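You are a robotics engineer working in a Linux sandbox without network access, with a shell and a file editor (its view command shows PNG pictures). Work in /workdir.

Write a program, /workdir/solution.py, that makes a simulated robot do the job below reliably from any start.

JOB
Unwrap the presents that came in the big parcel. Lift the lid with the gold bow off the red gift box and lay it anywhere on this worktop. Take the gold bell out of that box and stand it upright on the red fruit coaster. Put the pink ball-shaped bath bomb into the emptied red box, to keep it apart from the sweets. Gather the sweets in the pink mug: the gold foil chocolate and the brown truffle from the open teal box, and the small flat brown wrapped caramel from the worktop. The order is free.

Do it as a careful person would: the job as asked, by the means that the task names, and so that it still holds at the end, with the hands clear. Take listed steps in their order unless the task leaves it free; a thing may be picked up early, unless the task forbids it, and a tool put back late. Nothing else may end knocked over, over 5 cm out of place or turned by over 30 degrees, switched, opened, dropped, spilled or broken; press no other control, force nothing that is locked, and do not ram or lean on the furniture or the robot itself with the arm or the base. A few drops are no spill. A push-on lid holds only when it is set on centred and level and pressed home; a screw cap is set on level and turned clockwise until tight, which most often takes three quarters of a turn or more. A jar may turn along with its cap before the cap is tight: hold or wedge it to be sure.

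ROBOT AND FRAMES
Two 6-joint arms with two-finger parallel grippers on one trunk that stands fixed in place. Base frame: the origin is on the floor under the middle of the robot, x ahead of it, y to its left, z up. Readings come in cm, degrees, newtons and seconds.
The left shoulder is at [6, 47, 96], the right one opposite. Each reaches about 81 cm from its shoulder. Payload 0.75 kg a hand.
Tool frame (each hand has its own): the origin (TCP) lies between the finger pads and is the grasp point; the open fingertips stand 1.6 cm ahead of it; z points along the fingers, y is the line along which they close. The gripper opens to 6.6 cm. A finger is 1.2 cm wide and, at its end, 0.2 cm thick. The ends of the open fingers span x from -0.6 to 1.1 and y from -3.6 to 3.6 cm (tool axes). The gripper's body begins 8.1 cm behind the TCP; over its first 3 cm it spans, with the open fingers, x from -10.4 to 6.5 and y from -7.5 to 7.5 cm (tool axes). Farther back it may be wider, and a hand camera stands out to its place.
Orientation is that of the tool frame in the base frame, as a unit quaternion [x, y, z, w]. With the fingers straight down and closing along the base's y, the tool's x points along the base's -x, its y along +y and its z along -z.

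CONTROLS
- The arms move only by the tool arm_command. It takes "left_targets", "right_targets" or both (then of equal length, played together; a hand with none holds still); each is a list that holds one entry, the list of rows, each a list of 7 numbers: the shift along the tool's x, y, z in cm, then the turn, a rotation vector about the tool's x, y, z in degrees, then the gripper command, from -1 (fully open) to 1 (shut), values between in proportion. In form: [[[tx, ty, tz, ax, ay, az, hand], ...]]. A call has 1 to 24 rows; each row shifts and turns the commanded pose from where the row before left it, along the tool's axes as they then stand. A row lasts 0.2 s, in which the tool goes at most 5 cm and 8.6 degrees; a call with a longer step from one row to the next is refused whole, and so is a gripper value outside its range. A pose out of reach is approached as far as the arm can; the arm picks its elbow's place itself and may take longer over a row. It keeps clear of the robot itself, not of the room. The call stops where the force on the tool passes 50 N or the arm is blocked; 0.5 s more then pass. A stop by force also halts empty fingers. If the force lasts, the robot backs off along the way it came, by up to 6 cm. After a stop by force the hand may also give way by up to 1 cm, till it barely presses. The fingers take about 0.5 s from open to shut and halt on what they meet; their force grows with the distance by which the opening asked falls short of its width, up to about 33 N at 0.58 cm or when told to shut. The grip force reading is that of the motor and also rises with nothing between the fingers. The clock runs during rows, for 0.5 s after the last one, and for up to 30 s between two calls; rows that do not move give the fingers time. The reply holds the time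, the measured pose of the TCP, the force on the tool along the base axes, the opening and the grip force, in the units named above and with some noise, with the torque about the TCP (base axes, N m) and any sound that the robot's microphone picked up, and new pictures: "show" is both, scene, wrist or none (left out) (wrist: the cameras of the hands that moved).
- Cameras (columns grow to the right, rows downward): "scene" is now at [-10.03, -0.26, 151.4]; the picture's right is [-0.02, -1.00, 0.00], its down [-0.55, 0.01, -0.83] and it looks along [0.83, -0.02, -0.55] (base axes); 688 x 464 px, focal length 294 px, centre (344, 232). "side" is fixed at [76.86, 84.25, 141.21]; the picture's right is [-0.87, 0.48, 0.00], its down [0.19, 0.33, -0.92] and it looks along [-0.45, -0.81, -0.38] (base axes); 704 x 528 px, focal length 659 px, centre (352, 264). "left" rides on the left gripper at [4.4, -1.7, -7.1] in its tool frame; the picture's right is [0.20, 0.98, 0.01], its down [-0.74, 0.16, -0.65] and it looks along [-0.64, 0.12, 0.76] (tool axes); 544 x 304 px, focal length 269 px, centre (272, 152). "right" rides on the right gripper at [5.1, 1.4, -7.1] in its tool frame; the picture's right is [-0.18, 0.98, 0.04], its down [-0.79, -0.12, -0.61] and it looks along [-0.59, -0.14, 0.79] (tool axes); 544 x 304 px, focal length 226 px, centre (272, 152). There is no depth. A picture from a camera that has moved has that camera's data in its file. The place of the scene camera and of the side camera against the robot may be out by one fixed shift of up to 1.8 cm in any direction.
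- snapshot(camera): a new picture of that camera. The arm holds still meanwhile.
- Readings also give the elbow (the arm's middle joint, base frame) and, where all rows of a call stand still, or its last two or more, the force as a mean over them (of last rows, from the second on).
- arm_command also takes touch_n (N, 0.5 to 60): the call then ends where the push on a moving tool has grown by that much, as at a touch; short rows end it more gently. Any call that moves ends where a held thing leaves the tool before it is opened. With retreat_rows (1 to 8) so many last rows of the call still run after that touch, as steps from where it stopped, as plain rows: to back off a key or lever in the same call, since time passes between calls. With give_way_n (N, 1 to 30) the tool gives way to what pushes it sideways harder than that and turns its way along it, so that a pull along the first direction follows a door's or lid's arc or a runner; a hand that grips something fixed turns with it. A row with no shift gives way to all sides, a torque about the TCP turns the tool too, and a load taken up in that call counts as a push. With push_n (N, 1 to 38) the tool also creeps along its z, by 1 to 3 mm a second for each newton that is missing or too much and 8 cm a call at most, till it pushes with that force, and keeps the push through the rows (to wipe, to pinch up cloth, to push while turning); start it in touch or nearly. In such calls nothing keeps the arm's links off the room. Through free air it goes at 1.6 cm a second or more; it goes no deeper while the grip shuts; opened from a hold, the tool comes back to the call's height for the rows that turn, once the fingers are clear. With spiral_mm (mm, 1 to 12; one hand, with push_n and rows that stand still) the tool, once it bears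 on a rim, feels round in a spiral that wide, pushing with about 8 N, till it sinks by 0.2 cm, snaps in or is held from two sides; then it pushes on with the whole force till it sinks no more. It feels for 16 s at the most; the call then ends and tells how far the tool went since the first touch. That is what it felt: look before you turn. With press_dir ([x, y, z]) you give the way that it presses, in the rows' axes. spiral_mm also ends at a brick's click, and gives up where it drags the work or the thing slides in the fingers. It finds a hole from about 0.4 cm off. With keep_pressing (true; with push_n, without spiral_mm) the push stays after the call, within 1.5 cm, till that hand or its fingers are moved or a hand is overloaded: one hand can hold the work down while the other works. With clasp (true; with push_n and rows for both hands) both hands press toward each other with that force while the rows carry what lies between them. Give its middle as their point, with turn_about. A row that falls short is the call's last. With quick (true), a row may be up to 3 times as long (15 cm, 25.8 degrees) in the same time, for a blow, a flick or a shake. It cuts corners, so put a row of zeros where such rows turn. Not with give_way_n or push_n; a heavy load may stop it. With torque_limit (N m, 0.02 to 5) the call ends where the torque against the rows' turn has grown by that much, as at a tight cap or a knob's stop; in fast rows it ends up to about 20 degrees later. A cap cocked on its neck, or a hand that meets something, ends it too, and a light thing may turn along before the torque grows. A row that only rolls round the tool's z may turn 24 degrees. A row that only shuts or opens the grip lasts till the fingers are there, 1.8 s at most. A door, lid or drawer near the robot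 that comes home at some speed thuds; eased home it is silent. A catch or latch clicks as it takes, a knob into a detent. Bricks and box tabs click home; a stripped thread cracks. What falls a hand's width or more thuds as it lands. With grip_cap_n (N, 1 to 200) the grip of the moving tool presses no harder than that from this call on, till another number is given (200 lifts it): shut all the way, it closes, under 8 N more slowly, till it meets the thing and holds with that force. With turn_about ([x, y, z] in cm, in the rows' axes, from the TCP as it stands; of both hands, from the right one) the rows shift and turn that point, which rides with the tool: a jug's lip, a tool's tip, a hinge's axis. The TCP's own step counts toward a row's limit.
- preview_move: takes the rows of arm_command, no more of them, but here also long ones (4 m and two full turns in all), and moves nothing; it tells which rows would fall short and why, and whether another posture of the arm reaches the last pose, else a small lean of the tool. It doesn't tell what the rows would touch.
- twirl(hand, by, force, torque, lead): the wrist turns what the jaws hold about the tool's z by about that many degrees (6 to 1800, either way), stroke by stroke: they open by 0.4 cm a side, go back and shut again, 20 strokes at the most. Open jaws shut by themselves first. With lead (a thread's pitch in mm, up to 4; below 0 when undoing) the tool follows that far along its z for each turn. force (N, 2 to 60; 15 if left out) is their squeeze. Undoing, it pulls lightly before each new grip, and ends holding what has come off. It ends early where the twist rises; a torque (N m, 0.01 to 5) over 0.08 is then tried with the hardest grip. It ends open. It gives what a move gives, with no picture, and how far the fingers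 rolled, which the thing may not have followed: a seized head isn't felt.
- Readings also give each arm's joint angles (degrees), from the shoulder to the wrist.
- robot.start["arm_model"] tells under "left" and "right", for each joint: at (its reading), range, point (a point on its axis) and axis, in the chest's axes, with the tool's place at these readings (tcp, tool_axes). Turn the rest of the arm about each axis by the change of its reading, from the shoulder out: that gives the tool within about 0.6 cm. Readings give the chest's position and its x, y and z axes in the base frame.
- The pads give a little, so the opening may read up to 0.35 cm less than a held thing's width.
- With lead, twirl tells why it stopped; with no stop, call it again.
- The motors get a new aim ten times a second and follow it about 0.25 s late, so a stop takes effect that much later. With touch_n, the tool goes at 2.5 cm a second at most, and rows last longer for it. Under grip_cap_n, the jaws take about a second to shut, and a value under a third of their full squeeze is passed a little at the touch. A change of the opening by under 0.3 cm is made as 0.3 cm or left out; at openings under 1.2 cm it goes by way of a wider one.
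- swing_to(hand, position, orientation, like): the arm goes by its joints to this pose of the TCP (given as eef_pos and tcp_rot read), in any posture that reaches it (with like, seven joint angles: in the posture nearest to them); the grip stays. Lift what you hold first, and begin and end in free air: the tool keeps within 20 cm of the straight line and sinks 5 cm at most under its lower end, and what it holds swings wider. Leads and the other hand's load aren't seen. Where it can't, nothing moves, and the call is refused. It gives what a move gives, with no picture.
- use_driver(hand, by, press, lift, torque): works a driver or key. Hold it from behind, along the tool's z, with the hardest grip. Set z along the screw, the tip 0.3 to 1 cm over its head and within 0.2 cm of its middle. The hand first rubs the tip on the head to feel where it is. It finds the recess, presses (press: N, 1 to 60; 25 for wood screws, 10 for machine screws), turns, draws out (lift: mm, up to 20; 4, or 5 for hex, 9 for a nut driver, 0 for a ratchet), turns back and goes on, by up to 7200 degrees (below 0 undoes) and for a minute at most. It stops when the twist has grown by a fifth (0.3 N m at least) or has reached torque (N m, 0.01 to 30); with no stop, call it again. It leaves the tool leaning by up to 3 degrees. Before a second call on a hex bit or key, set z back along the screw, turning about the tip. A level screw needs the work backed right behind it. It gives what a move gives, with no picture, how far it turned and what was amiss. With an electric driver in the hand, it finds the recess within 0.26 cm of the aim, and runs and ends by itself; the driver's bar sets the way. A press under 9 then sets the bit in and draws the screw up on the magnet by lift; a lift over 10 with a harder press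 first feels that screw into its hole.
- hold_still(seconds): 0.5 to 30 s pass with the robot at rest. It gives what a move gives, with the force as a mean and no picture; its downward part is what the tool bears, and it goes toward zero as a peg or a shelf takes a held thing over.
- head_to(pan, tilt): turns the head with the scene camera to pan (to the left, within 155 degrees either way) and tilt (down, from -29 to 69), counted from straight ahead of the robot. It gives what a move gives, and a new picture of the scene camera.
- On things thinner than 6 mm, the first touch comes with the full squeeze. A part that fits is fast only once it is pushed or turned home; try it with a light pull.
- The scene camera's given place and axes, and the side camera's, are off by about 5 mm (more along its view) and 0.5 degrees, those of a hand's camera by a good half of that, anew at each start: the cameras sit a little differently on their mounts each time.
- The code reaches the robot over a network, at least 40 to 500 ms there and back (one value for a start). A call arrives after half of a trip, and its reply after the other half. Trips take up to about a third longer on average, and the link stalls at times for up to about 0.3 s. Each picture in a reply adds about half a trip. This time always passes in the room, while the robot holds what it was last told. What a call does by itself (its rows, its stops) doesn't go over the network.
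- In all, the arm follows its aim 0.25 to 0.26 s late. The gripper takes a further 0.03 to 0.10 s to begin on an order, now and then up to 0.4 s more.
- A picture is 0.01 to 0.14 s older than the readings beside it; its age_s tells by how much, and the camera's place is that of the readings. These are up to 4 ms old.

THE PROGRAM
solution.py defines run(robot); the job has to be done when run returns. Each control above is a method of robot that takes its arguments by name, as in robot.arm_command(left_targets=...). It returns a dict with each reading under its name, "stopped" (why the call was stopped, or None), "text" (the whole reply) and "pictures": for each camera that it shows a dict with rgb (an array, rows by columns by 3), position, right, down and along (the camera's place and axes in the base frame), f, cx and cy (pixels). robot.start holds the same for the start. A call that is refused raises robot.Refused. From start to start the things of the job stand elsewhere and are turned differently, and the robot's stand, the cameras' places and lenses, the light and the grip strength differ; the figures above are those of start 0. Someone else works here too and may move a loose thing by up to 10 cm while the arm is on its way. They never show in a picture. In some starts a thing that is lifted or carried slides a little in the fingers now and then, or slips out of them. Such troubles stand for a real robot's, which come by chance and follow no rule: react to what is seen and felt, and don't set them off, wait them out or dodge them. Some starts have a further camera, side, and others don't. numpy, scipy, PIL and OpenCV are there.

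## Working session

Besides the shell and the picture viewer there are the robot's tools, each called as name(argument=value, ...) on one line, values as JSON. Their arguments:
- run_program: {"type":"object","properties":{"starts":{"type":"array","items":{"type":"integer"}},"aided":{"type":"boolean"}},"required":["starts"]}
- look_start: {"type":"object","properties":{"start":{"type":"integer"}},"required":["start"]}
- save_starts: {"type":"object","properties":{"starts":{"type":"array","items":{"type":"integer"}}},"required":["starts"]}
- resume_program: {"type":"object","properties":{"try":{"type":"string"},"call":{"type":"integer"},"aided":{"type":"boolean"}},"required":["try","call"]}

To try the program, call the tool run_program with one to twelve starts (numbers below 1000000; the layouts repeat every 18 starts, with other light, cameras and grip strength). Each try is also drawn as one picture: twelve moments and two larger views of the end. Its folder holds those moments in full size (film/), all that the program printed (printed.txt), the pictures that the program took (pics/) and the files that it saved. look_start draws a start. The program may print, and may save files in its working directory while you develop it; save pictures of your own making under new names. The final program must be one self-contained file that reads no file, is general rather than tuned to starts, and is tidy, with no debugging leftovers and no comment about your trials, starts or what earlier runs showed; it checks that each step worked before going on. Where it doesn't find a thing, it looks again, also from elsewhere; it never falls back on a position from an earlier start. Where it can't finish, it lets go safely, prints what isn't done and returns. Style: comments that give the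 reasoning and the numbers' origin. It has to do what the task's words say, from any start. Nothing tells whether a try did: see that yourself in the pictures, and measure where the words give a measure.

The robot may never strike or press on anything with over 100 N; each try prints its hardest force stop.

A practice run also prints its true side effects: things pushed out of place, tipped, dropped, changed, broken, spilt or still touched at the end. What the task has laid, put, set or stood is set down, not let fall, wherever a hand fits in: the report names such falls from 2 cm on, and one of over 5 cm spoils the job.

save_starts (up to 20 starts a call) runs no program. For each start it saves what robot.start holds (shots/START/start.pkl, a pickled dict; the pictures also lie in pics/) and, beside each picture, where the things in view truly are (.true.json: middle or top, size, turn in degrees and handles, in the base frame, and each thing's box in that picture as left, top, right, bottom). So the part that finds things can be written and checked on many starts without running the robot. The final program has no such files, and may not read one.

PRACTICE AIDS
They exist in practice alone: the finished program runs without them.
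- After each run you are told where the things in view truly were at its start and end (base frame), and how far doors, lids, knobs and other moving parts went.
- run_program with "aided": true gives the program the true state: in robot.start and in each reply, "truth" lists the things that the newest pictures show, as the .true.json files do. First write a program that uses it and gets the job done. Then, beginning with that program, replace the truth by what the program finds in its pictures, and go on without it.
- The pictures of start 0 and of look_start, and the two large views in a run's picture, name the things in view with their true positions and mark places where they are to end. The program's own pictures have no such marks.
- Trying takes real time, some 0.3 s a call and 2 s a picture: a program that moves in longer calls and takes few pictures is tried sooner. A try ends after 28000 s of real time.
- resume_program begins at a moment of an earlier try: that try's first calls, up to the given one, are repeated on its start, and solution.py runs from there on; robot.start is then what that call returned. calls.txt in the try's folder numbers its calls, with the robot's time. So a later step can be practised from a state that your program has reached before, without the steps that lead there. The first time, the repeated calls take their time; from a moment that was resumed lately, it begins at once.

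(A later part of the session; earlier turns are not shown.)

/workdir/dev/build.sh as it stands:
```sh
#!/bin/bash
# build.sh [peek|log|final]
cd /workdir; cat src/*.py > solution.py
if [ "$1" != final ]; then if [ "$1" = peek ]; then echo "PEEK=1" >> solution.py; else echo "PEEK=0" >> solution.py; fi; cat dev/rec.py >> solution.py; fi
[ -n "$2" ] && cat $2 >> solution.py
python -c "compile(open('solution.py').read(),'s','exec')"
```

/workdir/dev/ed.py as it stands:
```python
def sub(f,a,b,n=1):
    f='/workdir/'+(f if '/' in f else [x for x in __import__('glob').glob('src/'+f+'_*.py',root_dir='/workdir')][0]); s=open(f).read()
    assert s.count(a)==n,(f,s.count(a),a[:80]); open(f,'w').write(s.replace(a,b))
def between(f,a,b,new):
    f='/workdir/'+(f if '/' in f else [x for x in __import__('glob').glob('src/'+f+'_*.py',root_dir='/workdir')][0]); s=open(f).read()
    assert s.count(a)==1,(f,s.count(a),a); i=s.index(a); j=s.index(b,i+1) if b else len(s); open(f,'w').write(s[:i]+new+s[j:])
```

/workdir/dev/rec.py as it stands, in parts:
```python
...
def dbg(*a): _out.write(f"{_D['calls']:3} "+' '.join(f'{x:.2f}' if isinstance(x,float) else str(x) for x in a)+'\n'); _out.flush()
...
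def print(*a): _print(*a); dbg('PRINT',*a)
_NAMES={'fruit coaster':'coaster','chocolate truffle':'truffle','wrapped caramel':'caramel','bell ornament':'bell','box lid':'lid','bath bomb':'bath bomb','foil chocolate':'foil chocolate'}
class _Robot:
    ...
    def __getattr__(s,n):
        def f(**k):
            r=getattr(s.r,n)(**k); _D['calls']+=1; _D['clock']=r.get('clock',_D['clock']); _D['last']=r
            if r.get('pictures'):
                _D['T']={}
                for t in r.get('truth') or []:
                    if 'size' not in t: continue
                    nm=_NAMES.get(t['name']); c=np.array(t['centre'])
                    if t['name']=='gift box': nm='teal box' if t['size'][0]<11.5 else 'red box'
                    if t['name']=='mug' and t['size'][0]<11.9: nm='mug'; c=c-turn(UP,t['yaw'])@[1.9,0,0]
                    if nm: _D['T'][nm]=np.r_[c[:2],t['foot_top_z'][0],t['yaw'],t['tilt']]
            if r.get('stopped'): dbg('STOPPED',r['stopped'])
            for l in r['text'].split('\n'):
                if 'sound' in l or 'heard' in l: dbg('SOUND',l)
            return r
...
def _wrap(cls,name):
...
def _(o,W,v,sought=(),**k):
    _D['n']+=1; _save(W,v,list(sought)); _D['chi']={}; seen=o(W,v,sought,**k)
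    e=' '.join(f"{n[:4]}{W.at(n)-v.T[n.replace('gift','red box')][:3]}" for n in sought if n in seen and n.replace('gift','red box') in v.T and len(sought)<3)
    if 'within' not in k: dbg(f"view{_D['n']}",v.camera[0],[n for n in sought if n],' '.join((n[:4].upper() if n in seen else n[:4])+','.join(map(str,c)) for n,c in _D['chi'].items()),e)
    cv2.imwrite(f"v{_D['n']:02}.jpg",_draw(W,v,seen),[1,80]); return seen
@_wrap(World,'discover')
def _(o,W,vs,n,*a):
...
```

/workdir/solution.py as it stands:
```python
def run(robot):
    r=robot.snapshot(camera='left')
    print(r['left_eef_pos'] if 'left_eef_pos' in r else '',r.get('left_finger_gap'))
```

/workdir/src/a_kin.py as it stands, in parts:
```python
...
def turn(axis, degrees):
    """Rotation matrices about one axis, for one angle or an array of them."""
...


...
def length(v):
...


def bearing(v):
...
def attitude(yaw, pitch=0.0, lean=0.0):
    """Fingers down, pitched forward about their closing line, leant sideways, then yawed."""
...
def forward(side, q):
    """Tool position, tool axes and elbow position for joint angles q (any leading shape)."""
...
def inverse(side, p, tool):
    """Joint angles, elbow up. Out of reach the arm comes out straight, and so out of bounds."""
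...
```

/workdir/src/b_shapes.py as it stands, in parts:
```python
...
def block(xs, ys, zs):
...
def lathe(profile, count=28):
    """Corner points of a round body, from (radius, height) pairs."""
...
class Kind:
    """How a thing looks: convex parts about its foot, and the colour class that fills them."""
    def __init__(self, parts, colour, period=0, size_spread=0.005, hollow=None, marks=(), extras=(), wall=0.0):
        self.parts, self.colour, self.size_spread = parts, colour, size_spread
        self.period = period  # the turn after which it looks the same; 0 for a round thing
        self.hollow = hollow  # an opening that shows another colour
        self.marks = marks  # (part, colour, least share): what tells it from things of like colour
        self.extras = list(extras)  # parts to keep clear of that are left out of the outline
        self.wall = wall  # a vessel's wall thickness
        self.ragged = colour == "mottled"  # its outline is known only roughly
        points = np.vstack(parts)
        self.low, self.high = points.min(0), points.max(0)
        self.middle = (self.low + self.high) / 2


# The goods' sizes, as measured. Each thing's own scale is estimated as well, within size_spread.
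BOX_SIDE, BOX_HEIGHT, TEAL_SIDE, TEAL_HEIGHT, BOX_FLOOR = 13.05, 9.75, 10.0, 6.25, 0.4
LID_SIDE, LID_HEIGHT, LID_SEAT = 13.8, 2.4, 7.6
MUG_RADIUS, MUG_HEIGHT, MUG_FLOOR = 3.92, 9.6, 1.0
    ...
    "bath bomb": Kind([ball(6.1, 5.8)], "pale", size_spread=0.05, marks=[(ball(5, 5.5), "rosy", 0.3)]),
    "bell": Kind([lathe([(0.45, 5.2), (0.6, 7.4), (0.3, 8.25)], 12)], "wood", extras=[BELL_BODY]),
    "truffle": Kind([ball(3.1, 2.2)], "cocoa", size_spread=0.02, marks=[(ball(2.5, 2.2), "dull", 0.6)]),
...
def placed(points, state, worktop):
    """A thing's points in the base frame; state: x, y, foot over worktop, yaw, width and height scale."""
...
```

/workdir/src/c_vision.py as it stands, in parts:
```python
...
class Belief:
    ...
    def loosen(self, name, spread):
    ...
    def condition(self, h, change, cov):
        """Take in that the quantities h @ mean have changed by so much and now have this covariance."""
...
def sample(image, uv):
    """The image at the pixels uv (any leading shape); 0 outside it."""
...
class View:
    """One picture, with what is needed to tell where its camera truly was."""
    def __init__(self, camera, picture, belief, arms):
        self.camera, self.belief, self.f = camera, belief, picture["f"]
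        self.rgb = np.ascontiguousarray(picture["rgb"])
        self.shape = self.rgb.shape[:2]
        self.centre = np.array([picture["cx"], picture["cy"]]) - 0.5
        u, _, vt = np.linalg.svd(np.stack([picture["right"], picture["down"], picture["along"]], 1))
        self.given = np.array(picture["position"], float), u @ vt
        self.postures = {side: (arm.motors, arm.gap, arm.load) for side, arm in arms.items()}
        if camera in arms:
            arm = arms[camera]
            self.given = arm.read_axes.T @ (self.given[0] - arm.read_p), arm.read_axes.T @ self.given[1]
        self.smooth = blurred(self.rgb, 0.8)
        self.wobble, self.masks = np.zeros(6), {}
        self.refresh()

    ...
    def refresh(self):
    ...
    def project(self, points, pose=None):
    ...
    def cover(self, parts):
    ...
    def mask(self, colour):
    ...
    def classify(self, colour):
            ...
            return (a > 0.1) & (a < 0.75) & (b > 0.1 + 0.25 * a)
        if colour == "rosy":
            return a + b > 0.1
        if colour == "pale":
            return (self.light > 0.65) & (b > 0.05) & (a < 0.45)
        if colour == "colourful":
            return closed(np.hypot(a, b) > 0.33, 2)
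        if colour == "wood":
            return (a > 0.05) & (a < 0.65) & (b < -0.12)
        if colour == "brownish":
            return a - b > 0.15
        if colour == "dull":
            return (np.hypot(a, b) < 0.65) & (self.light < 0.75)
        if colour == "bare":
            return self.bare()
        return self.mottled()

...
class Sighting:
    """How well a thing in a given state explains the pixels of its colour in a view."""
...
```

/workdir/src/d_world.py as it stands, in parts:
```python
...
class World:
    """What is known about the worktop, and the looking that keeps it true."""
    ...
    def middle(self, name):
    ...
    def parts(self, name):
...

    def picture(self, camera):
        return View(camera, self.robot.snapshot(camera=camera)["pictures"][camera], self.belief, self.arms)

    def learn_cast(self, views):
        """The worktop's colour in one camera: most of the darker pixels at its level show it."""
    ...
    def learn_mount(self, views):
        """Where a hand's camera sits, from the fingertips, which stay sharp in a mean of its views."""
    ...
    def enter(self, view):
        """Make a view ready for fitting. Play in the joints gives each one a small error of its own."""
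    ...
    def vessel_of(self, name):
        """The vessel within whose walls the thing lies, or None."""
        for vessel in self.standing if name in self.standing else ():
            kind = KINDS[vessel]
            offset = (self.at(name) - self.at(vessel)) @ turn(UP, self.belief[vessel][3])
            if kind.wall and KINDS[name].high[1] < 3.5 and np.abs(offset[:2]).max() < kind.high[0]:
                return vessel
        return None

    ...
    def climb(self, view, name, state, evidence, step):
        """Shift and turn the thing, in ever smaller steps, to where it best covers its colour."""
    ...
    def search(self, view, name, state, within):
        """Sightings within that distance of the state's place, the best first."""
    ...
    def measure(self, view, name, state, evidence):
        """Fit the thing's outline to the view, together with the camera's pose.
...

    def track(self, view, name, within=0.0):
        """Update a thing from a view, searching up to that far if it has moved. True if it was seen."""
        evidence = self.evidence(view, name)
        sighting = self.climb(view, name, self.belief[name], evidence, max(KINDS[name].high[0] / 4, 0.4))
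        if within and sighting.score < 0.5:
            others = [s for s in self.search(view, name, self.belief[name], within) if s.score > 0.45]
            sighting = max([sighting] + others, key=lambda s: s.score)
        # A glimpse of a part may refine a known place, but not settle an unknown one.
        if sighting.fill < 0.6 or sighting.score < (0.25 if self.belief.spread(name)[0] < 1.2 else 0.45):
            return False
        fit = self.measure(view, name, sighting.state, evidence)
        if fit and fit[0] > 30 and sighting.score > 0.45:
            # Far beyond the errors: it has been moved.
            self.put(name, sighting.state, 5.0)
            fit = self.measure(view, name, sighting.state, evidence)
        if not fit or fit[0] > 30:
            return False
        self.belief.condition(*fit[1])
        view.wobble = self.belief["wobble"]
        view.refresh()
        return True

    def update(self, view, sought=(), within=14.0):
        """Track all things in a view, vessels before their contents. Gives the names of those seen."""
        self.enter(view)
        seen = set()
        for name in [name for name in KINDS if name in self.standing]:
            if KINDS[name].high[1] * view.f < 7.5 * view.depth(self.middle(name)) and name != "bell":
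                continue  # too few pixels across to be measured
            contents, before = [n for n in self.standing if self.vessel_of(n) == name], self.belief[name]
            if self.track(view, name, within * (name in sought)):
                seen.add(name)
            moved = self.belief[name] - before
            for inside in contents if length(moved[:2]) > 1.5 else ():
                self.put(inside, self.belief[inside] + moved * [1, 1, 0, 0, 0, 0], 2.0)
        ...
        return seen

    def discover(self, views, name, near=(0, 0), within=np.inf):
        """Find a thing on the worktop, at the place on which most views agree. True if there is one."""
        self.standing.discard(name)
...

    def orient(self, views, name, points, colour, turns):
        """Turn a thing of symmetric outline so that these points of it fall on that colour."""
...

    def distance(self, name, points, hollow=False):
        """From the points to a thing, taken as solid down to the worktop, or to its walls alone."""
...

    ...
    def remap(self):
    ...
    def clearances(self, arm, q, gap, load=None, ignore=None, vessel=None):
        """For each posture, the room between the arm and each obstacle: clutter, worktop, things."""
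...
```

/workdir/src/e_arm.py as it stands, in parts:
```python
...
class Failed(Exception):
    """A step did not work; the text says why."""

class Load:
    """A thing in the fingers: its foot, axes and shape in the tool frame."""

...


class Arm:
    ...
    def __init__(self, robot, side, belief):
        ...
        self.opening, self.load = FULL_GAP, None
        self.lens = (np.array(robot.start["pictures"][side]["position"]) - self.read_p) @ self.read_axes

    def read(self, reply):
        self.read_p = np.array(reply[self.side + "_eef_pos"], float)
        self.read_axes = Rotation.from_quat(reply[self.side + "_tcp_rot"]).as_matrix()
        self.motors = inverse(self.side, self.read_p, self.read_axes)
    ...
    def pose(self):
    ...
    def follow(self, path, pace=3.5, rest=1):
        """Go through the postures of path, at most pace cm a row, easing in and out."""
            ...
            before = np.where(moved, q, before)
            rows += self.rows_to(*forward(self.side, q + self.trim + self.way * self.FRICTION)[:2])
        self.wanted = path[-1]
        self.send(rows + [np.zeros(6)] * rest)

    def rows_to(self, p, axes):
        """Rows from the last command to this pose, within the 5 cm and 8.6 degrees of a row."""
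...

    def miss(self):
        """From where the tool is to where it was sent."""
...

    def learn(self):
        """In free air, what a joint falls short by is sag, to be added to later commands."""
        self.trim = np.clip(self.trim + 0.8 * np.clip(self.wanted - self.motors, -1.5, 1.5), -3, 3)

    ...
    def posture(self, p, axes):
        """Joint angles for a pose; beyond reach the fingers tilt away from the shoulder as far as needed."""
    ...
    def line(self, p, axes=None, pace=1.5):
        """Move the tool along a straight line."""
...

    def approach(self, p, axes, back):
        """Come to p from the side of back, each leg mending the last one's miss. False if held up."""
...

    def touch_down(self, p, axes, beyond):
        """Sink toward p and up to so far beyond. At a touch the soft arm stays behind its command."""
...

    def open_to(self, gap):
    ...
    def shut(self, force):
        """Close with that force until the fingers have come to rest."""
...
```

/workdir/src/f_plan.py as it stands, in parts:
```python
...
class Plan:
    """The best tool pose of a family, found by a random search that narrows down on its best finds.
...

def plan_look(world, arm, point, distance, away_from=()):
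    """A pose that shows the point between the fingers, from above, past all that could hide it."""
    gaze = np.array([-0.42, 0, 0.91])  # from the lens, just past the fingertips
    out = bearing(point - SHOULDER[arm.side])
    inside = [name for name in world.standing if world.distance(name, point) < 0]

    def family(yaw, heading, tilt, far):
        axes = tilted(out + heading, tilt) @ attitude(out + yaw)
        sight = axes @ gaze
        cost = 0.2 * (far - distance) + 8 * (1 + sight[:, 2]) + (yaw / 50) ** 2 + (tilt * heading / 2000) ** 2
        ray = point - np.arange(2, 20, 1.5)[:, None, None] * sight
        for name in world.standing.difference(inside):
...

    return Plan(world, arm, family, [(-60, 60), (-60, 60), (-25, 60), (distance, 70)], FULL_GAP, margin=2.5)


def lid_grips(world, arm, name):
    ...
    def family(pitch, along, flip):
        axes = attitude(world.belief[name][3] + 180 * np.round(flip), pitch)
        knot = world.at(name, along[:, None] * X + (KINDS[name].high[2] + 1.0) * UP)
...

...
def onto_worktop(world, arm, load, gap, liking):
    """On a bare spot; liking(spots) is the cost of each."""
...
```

```bash
cd /workdir
PYTHONPATH=dev python - <<'E'
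from ed import *
# shapes
sub('b','''    "bell": Kind([lathe([(0.45, 5.2), (0.6, 7.4), (0.3, 8.25)], 12)], "wood", extras=[BELL_BODY]),''',
'''    "bell": Kind([lathe([(0.34, 5.6), (0.6, 7.35), (0.24, 8.3)], 12)], "wood", extras=[BELL_BODY]),''')
sub('c','return (a > 0.05) & (a < 0.65) & (b < -0.12)','return (a > 0.05) & (a < 0.65) & (b < -0.06) & (a - b > 0.22)')
# arm
sub('e','''            rows += self.rows_to(*forward(self.side, q + self.trim + self.way * self.FRICTION)[:2])
''','''            rows += self.rows_to(*forward(self.side, q + self.lead(q))[:2])
''')
sub('e','''    def rows_to(self''','''    def lead(self, q):
        """How far beyond q the command has to lie. The shoulder's sag and friction grow with reach."""
        out = length((forward(self.side, q)[0] - SHOULDER[self.side])[:2]) - 30
        return self.trim + self.way * self.FRICTION + out * (0.012 * self.way[1] - 0.025) * np.eye(6)[1]

    def rows_to(self''')
between('e','    def approach(','    def touch_down(','''    def approach(self, p, axes, back, short=0.0):
        """Come from the side of back to so far short of p, each leg mending the last one's miss.

        False if the tool is held up: it stays behind, and does not come on when asked once more.
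        """
        for left in (9.5, 8.0, 6.0, 4.5, 3.2, 2.0, 1.1, 0.4, 0.0):
            if left == short or short < left < (self.pose[0] - p) @ back - 0.5:
                self.line(p + left * back, axes)
                behind = -self.miss() @ back
                if behind > 0.7:
                    self.learn(0.7 / behind)
                    self.line(p + left * back, axes)
                    if -self.miss() @ back > behind - 0.2:
                        self.learn(-0.7 / behind)
                        return False
                self.learn()
        return True

''')
sub('e','''    def learn(self):''','''    def learn(self, share=0.8):''')
sub('e','self.trim + 0.8 * np.clip','self.trim + share * np.clip')
# planning
sub('f','def plan_look(world, arm, point, distance, away_from=()):','def plan_look(world, arm, point, distance, slant, away_from):')
sub('f','''    gaze = np.array([-0.42, 0, 0.91])  # from the lens, just past the fingertips
''','')
sub('f','''"""A pose that shows the point between the fingers, from above, past all that could hide it."""''',
'''"""A pose that shows the point between the fingers, at that slant from above, past all that could hide it."""''')
sub('f','axes @ gaze','axes @ arm.gaze')
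sub('f','''        cost = 0.2 * (far - distance) + 8 * (1 + sight[:, 2]) + (yaw / 50) ** 2 + (tilt * heading / 2000) ** 2
''','''        off_slant = (np.degrees(np.arccos(-sight[:, 2])) - slant) / (10 if vessel else 28)
        cost = 0.2 * (far - distance) + off_slant ** 2 + (yaw / 70) ** 2 + (tilt * heading / 2000) ** 2
''')
sub('f','''world.distance(name, point) < 0]
''','''world.distance(name, point) < 0]
    vessel = any(KINDS[name].wall for name in inside)
''')
sub('f','[(-60, 60), (-60, 60), (-25, 60), (distance, 70)]','[(-150, 150), (-60, 60), (-25, 60), (distance, 70)]')
sub('f','axes = attitude(world.belief[name][3] + 180 * np.round(flip), pitch)','axes = attitude(world.belief[name][3] + BOW_SKEW + 180 * np.round(flip), pitch)')
sub('b','LID_SIDE, LID_HEIGHT, LID_SEAT = 13.8, 2.4, 7.6','LID_SIDE, LID_HEIGHT, LID_SEAT, BOW_SKEW = 13.8, 2.4, 7.6, -6.0')
sub('e','''@ self.read_axes

    def read(''','''@ self.read_axes
        self.gaze = np.array([0.5, 0, 1.0]) - self.lens  # from the lens to between the fingertips
        self.gaze /= length(self.gaze)

    def read(''')
# world
between('d','    def track(','    def update(','''    def track(self, view, name, within=0.0):
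        """Update a thing from a view, searching up to that far if it has moved. True if it was measured."""
        evidence = self.evidence(view, name)
        sighting = self.climb(view, name, self.belief[name], evidence, max(KINDS[name].high[0] / 4, 0.4))
        if within and sighting.score < 0.5:
            best = max([sighting] + self.search(view, name, self.belief[name], within), key=lambda s: s.score)
            if best.score > 0.2:
                view.glimpses[name] = placed(KINDS[name].middle, best.state, self.worktop)
            if best.score > 0.45:
                sighting = best
        # A glimpse of a part may refine a known place, but not settle an unknown one.
        if sighting.fill < 0.6 or sighting.score < (0.2 if self.belief.spread(name)[0] < 1.2 else 0.45):
            return False
        fit = self.measure(view, name, sighting.state, evidence)
        shifted = length((sighting.state - self.belief[name])[:2]) > 0.8
        if sighting.score > 0.45 and (fit[0] > 20 if fit else shifted):
            # Far beyond the errors: it has been moved.
            self.put(name, sighting.state, 5.0)
            fit = self.measure(view, name, sighting.state, evidence)
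        if not fit or fit[0] > 20:
            return False
        self.belief.condition(*fit[1])
        view.wobble = self.belief["wobble"]
        view.refresh()
        return True

    def gone(self, view, name):
        """Whether the view shows the thing's place, and the thing is not there."""
        sighting = Sighting(view, KINDS[name], self.belief[name], self.worktop, self.evidence(view, name))
        return sighting.seen > 0.3 and sighting.fill < 0.45

''')
sub('c','self.wobble, self.masks = np.zeros(6), {}','self.wobble, self.masks = np.zeros(6), {}\n        self.glimpses = {}  # where things seem to be that were sought here')
between('d','    def discover(','    def orient(','''    def candidates(self, views, name, near=(0, 0), within=np.inf):
        """States in which the thing may stand on the worktop; first the one on which most views agree."""
        self.standing.discard(name)
        start = np.r_[near[:2], 0, 0, 1, 1.0]
        found = [s for view in views for s in self.search(self.enter(view), name, start, within)[:2]]
        found = sorted((s for s in found if s.score > 0.35), key=lambda s: -s.score)
        places = [s for i, s in enumerate(found) if all(length(s.state[:2] - t.state[:2]) > 3 for t in found[:i])]
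        votes = np.zeros(len(places))
        for view in views:
            evidence = self.evidence(view, name)
            for i, place in enumerate(places):
                s = self.climb(view, name, place.state, evidence, 1.0)
                votes[i] += (max(s.score, 0) if length(s.state[:2] - place.state[:2]) < 5 else 0) - 0.3 * s.seen
        return [places[i].state for i in np.argsort(-votes) if votes[i] > 0.25]

''')
E
cat > src/g_job.py <<'E'


# ------------------------------------------------------------------------------------------- job

class Errand:
    """Bringing one thing to its place."""

    def __init__(self, name, grips, force, widths, target, place):
        self.name, self.grips, self.target, self.place = name, grips, target, place
        self.force, self.widths = force, widths  # the squeeze, and the gaps that mean it is held


# Chocolate keeps a dent from 7 N on; the rest is hard.
ERRANDS = [Errand("truffle", sweet_grips, 4.0, (1.7, 3.3), "mug", into_mug),
           Errand("foil chocolate", sweet_grips, 4.0, (1.3, 2.7), "mug", into_mug),
           Errand("caramel", caramel_grips, 4.5, (1.2, 3.1), "mug", into_mug),
           Errand("lid", lid_grips, 18.0, (1.0, 2.4), None, None),
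           Errand("bell", bell_grips, 18.0, (0.45, 1.6), "coaster", onto_coaster),
           Errand("bath bomb", bomb_grips, 12.0, (4.8, 6.7), "red box", into_red_box)]
# Where the task says that things are packed.
PACKED = {"truffle": "teal box", "foil chocolate": "teal box", "bell": "red box"}


class Job:
    def __init__(self, robot):
        self.robot, self.world = robot, World(robot)
        self.arms = list(self.world.arms.values())

    # Moving

    def travel(self, arm, goal):
        """Go to a posture: up, across and down, no higher than what lies between demands."""
        world, ends = self.world, np.array([arm.joints, goal])
        p, axes, _ = forward(arm.side, ends)

        def rooms(q):
            return world.clearances(arm, q, arm.gap, arm.load).min(1)

        needed = np.minimum(rooms(ends) - 0.2, 2.5)
        for height in (0, 8, 12, 16, 20, 25, 30, 35):
            lifts = np.maximum(world.worktop + height - p[:, 2], 0)
            up, down = ([arm.posture(p[i] + lift * UP, axes[i]) for lift in np.linspace(0, lifts[i], 6)] for i in (0, 1))
            between = np.linspace(up[-1], down[-1], 30)
            far = length(forward(arm.side, between)[0][:, None, :2] - p[:, :2]).min(1) > 5
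            if (rooms(between) >= needed).all() and (not far.any() or rooms(between[far]).min() > 2):
                break
        arm.follow(up + down[::-1], pace=2.5 if arm.load else 3.5, rest=2)

    def park(self, but=None):
        for arm in self.arms:
            home = inverse(arm.side, SHOULDER[arm.side] + [25, 0, 25], attitude(0, 5))
            if arm is not but and np.abs(arm.joints - home).max() > 8:
                self.travel(arm, home)

    def go(self, arm, p, axes):
        self.park(but=arm)
        self.travel(arm, arm.posture(p, axes))

    # Looking

    def look(self, point, distance, slant=0.0, away_from=()):
        plans = [plan_look(self.world, arm, point, distance, slant, away_from) for arm in self.arms if not arm.load]
        plan = min(plans, key=lambda plan: plan.cost + 0.05 * length(point - SHOULDER[plan.arm.side]))
        if plan.cost > 2 * Plan.WORST:
            raise Failed("no hand can be brought to look there")
        self.go(plan.arm, *plan.pose)
        if plan.arm.opening < FULL_GAP:
            plan.arm.open_to(FULL_GAP)
        return self.world.picture(plan.arm.side)

    def survey(self, shift):
        """Pictures of the whole worktop, from places shifted by so much."""
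        world = self.world
        self.park()
        reply = self.robot.head_to(pan=float(shift[1]), tilt=42)
        views = [View("scene", reply["pictures"]["scene"], world.belief, world.arms)]
        # Between the fingers a hand's camera takes in a patch some 25 cm wide.
        for spot in ((40, -60), (40, -36), (44, -14), (63, 6), (41, 8), (38, 30), (59, 28), (54, 48), (36, 52)):
            views.append(self.look(np.r_[np.add(spot, shift), world.worktop], 34))
        return views

    def take_stock(self):
        """The first survey: it sets the cameras right, and finds the things and the clutter between them."""
        world, views = self.world, self.survey((0, 0))
        for camera in {view.camera for view in views}:
            own = [view for view in views if view.camera == camera]
            world.learn_cast(own)
            if camera != "scene":
                world.learn_mount(own)
        # The large things set the cameras right before the small ones are sought.
        for names in (["gift", "teal box", "mug", "bath bomb"], ["coaster", "caramel"]):
            for name in names:
                for state in world.candidates(views, name)[:1]:
                    world.put(name, state, 10.0)
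            for view in views:
                world.update(view, names, within=4)
        for name in world.standing:
            world.orient(views, name)
        world.remap()

    def confirm(self, name, looks=3):
        """Measure a thing from close by where it is believed to be, if need be from several sides."""
        world, sights = self.world, []
        vessel, point = world.vessel_of(name), world.middle(name)
        distance = 25 if KINDS[vessel or name].high[0] > 6 else 21
        for _ in range(looks):
            # Seen from straight above, the mug shows nothing pink and the bell's handle no length.
            view = self.look(point, distance, 30 if name in ("mug", "bell") else 0, sights)
            if name in world.update(view, [name, vessel]):
                world.remap()
                return True
            sights.append((point - view.position) / length(point - view.position))
            distance += 0 if name in view.glimpses else 7
            point = view.glimpses.get(name, world.middle(vessel or name))
        return False

    def whereabouts(self, name):
        """The states in which to look for a thing, the likeliest first, and how well each is known."""
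        world, met = self.world, name in self.world.belief.slots
        last = world.at(name) if met else np.zeros(3)
        vessels = [vessel for vessel in ("teal box", "red box") if vessel in world.standing and KINDS[name].small
                   and (length(world.at(vessel) - last) < 16 if met else vessel == PACKED.get(name))]
        for vessel in vessels:
            yield np.r_[world.at(vessel)[:2], BOX_FLOOR, 0, 1, 1], 3.0
        for shift in ((5, -9), (-4, 8)):
            views = self.survey(shift)
            # Only the ball can get far from where it last was.
            for state in world.candidates(views, name, last, 25 if met and name != "bath bomb" else np.inf)[:3]:
                world.put(name, state, 3.0)
                world.orient(views, name)
                yield world.belief[name], 3.0

    def find(self, name):
        """Measure a thing. If it is not where it was, look into the boxes near by, then all over."""
        world = self.world
        if name in world.standing and self.confirm(name):
            return
        last = world.belief[name] if name in world.belief.slots else None
        for state, spread in self.whereabouts(name):
            world.put(name, state, spread)
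            if self.confirm(name):
                return
        if last is not None:
            world.put(name, last, 10.0)
        world.standing.discard(name)
        raise Lost(f"the {name} was not found")

    # Handling

    def grip_state(self, source):
        """The state of the thing that a grip on source would hold."""
        return self.world.belief[source] + LID_SEAT * (source == "gift") * np.eye(6)[2]

    def destination(self, errand, arm, load, gap):
        """The plan for setting a load down: in its place, else on the worktop, on the way there."""
        world = self.world
        if errand.name == "lid":
            def liking(spots):
                # Near the box, but off the patch that both arms reach, where things are passed across.
                shared = np.exp(-(length(spots[:, :2] - [33, 0]) / 14) ** 2)
                return 0.12 * length(spots - world.at("gift")) + 5 * shared

            return onto_worktop(world, arm, load, gap, liking), True
        plan = errand.place(world, arm, load, gap)
        if plan.cost < Plan.WORST:
            return plan, True
        shoulder = min(SHOULDER.values(), key=lambda shoulder: length(world.at(errand.target) - shoulder))
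        return onto_worktop(world, arm, load, gap, lambda spots: 0.4 * np.maximum(length(spots - shoulder) - 48, 0)), False

    def choose_grip(self, errand, source):
        """The grip that is best for both picking up and setting down."""
        options = []
        for arm in self.arms:
            for grip in errand.grips(self.world, arm, source):
                if grip.cost < Plan.WORST:
                    load = Load(errand.name, self.grip_state(source), self.world.worktop, *grip.pose)
                    plan, final = self.destination(errand, arm, load, 0.9 * errand.widths[1])
                    if plan.cost < Plan.WORST:
                        options.append((grip.cost + plan.cost + 20 * (not final), grip))
        if not options:
            raise Failed(f"no hand can reach the {errand.name} and carry it on")
        return min(options, key=lambda option: option[0])[1]

    def watch(self, plan, name, leeway):
        """Look once more at what the hand is heading for, and give up the plan if that has been moved."""
        world, before = self.world, plan.pose[0]
        for loose in {name, plan.vessel} - {None}:
            world.belief.loosen(loose, [0.15, 0.15, 0, 0, 0, 0])
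        # A load hides most of what the hand's camera would show.
        view = world.picture("scene" if plan.arm.load else plan.arm.side)
        seen = name in world.update(view, [name, plan.vessel])
        if length(plan.pose[0] - before) > leeway or not seen and world.gone(view, name):
            raise Failed(f"the {name} is no longer where it was")

    def pick_up(self, errand, source):
        world = self.world
        self.find(source)
        grip = self.choose_grip(errand, source)
        arm, (p, axes) = grip.arm, grip.pose
        # Drawn back along the camera's gaze, the hand keeps the thing in the middle of its picture.
        for back in (8, 10, 12, 14):
            start = p - back * axes @ arm.gaze
            if world.clearances(arm, arm.posture(start, axes)[None], FULL_GAP).min() > 1:
                break
        self.go(arm, start, axes)
        arm.learn()
        self.watch(grip, source, 1.2)
        arm.open_to(grip.gap)
        arm.line(grip.pose[0] - 7.5 * axes[:, 2], axes)
        for short in (4.5, 2.0, 0.0):
            p, axes = grip.pose
            if not arm.approach(p, axes, -axes[:, 2], short):
                raise Failed(f"the fingers were held up short of the {errand.name}")
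            if short:
                self.watch(grip, source, 0.5)
        arm.shut(errand.force)
        for ease in (0.2, 0.4, 0.6):
            if arm.gap > errand.widths[1]:
                # So light a squeeze cannot drag the fingertips over what they rest on.
                arm.line(p + ease * UP, axes)
                arm.shut(errand.force)
        if not errand.widths[0] < arm.gap < errand.widths[1]:
            arm.open_to(grip.gap)
            raise Failed(f"the fingers missed the {errand.name}")
        p, axes = arm.pose
        state = self.grip_state(source)
        # Closing has pushed the thing to the middle between the fingers.
        state[:2] -= ((world.middle(source) - p) @ axes[:, 1] * axes[:, 1])[:2]
        arm.load, held = Load(errand.name, state, world.worktop, p, axes), arm.gap
        world.standing.discard(source)
        if source == "gift":
            world.put("red box", world.belief["gift"], 0.5)
        world.nudge(grip.vessel)
        arm.line(p + UP * (KINDS[grip.vessel].high[2] + 1.5 if grip.vessel else 4.5), pace=1.0)
        if arm.gap < min(errand.widths[0], held - 0.3):
            raise Failed(f"the {errand.name} slipped out")
        return arm

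    def set_down(self, errand, arm):
        """Gives whether the thing was set in its final place."""
        world, load = self.world, arm.load
        plan, final = self.destination(errand, arm, load, arm.gap)
        if plan.cost > Plan.WORST:
            raise Failed(f"there is no place for the {errand.name} within reach")
        p, axes = plan.pose
        lowest = (p + load.points @ axes.T)[:, 2].min() - world.worktop
        rise = KINDS[plan.vessel].high[2] + 2 - lowest if plan.vessel else 3.5
        self.go(arm, p + (rise + 2) * UP, axes)
        arm.learn()
        arm.line(p + rise * UP, axes)
        arm.learn()
        if final and errand.target:
            self.watch(plan, errand.target, 0.8)
        p, axes = plan.pose
        if plan.vessel == "mug":
            arm.approach(p, axes, UP)
        elif arm.approach(p, axes, UP, 1.1):
            arm.touch_down(p, axes, 2.0)
        if arm.gap < errand.widths[0]:
            raise Failed(f"the {errand.name} slipped out")
        if arm.pose[0][2] > p[2] + 2.5:
            raise Failed(f"the {errand.name} was held up above its place")
        self.let_go(arm, plan.gap)
        world.nudge(plan.vessel)
        arm.line(arm.pose[0] + UP * (rise if plan.vessel else 4), pace=1.0)
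        return final

    def let_go(self, arm, gap):
        """Open the fingers and note where the thing should now be."""
        world, load, (p, axes) = self.world, arm.load, arm.pose
        arm.load = None
        x, y, _ = p + axes @ (load.foot if load.name == "bell" else load.middle)
        state = np.r_[x, y, 0, bearing(axes @ load.axes[:, 0]), load.state[4:]]
        world.put(load.name, state, 1.0)
        if world.vessel_of(load.name):
            state[2] = MUG_FLOOR if world.vessel_of(load.name) == "mug" else BOX_FLOOR
        elif "coaster" in world.standing and world.distance("coaster", world.at(load.name)) < 0:
            state[2] = COASTER_HEIGHT
        world.put(load.name, state, 1.0)
        arm.open_to(gap)

    def recover(self, errand):
        """After a failure: note a load that is lost, and lift the hands clear."""
        for arm in self.arms:
            if arm.load and arm.gap < errand.widths[0]:
                self.let_go(arm, 2.0)
            if arm.pose[0][2] < self.world.worktop + 14:
                arm.line(np.r_[arm.pose[0][:2], self.world.worktop + 15], pace=1.0)

    def check(self, errand):
        world = self.world
        if errand.target == "mug":
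            world.standing.discard(errand.name)
            world.update(self.look(world.at("mug", (0, 0, 5)), 21), ["mug"], 0)
        else:
            self.find(errand.name)

    def carry_out(self, errand):
        world = self.world
        for _ in range(6):
            try:
                arm = next((arm for arm in self.arms if arm.load), None)
                if arm is None:
                    if errand.target:
                        self.find(errand.target)
                    source = "gift" if errand.name == "lid" and "lid" not in world.belief.slots else errand.name
                    arm = self.pick_up(errand, source)
                if self.set_down(errand, arm):
                    self.check(errand)
                    return True
            except Failed as failure:
                print(f"{errand.name}: {failure}")
                self.recover(errand)
                if isinstance(failure, Lost):
                    break
        return False

    def work(self):
        self.take_stock()
        self.find("teal box")
        self.find("foil chocolate")
        for errand in ERRANDS:
            if not self.carry_out(errand):
                print("not done:", errand.name)
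                if errand.name in ("lid", "bell"):
                    break
        self.park()


def run(robot):
    Job(robot).work()
E
PYTHONPATH=dev python - <<'E'
from ed import *
sub('e','''class Load:''','''class Lost(Failed):
    """A thing was looked for everywhere, in vain."""


class Load:''')
sub('b','''        self.middle = (self.low + self.high) / 2
''','''        self.middle = (self.low + self.high) / 2
        self.small = self.high[1] < 3.5  # it fits into the boxes
''')
sub('d','KINDS[name].high[1] < 3.5','KINDS[name].small')
between('d','    def orient(','    def distance(self, name','''    def orient(self, views, name):
        """Outlines do not tell how the lid's flat ribbon and the mug's handle lie; their colours do."""
        if name == "mug":
            points, colour, turns = block((6.9,), (0,), (4.5, 5.5, 6.5)), "pink", np.arange(0, 360, 10)
        elif name in ("gift", "lid"):
            points, colour, turns = block((0,), (-6, -5, -4, 4, 5, 6), KINDS[name].high[2:]), "gold", np.array([0, 90])
        else:
            return
        votes = np.zeros(len(turns))
        for view in views:
            known = view.clear & ~(view.cover(self.parts(name)[:1]) & (name == "mug"))
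            uv = view.project(self.at(name, points @ turn(UP, -turns)))
            votes += sample(known * (view.mask(colour) - 0.4), uv).sum(1)
        self.belief.mean[self.belief.slots[name][3]] += turns[votes.argmax()]

''')
sub('d','''    def picture(self''','''    def nudge(self, vessel):
        """Note that the fingers may have brushed this vessel."""
        if vessel:
            self.belief.loosen(vessel, [0.4, 0.4, 0, 3 if KINDS[vessel].period else 0, 0, 0])

    def picture(self''')
# recorder
between('dev/rec.py',"@_wrap(World,'discover')","_L=[]",'''@_wrap(World,'candidates')
def _(o,W,vs,n,*a):
    r=o(W,vs,n,*a); dbg('cand',n,*[x[:4] for x in r]); return r
def _plan(pl):
    q=inverse(pl.arm.side,*pl.pose); W=pl.world
    rm=W.clearances(pl.arm,q[None],pl.gap,pl.load,pl.ignore,pl.vessel)[:,0]; nm=['clutter','top']+list(W.standing-{pl.ignore})
    dbg('PLAN',pl.family.__qualname__.split('.')[0],pl.arm.side,pl.choice.round(1),'cost',pl.cost,'p',pl.pose[0].round(1),'q',q.round().astype(int),' '.join(f'{n}:{x:.1f}' for n,x in zip(nm,rm) if x<2.0))
@_wrap(Job,'choose_grip')
def _(o,J,*a): r=o(J,*a); _plan(r); return r
@_wrap(Job,'destination')
def _(o,J,e,arm,*a):
    r=o(J,e,arm,*a)
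    if arm.load: _plan(r[0])
    return r
_ff=open('fric.txt','w')
@_wrap(Arm,'follow')
def _(o,a,*x,**k):
    m=a.motors; o(a,*x,**k); _ff.write(' '.join(f'{v:.3f}' for v in np.r_[a.side=='left',bool(a.load),m,a.motors,a.wanted,inverse(a.side,*a.aim),a.way,_D['last'][a.side+'_force']])+'\\n'); _ff.flush()
''')
sub('dev/rec.py',"for n in sought if n in seen and","for n in set(sought) if n in seen and")
sub('dev/rec.py',"[n for n in sought if n]","'/'.join(n[:4] for n in dict.fromkeys(sought) if n)+':'")
E
dev/build.sh peek
```

```text
(no output)
```

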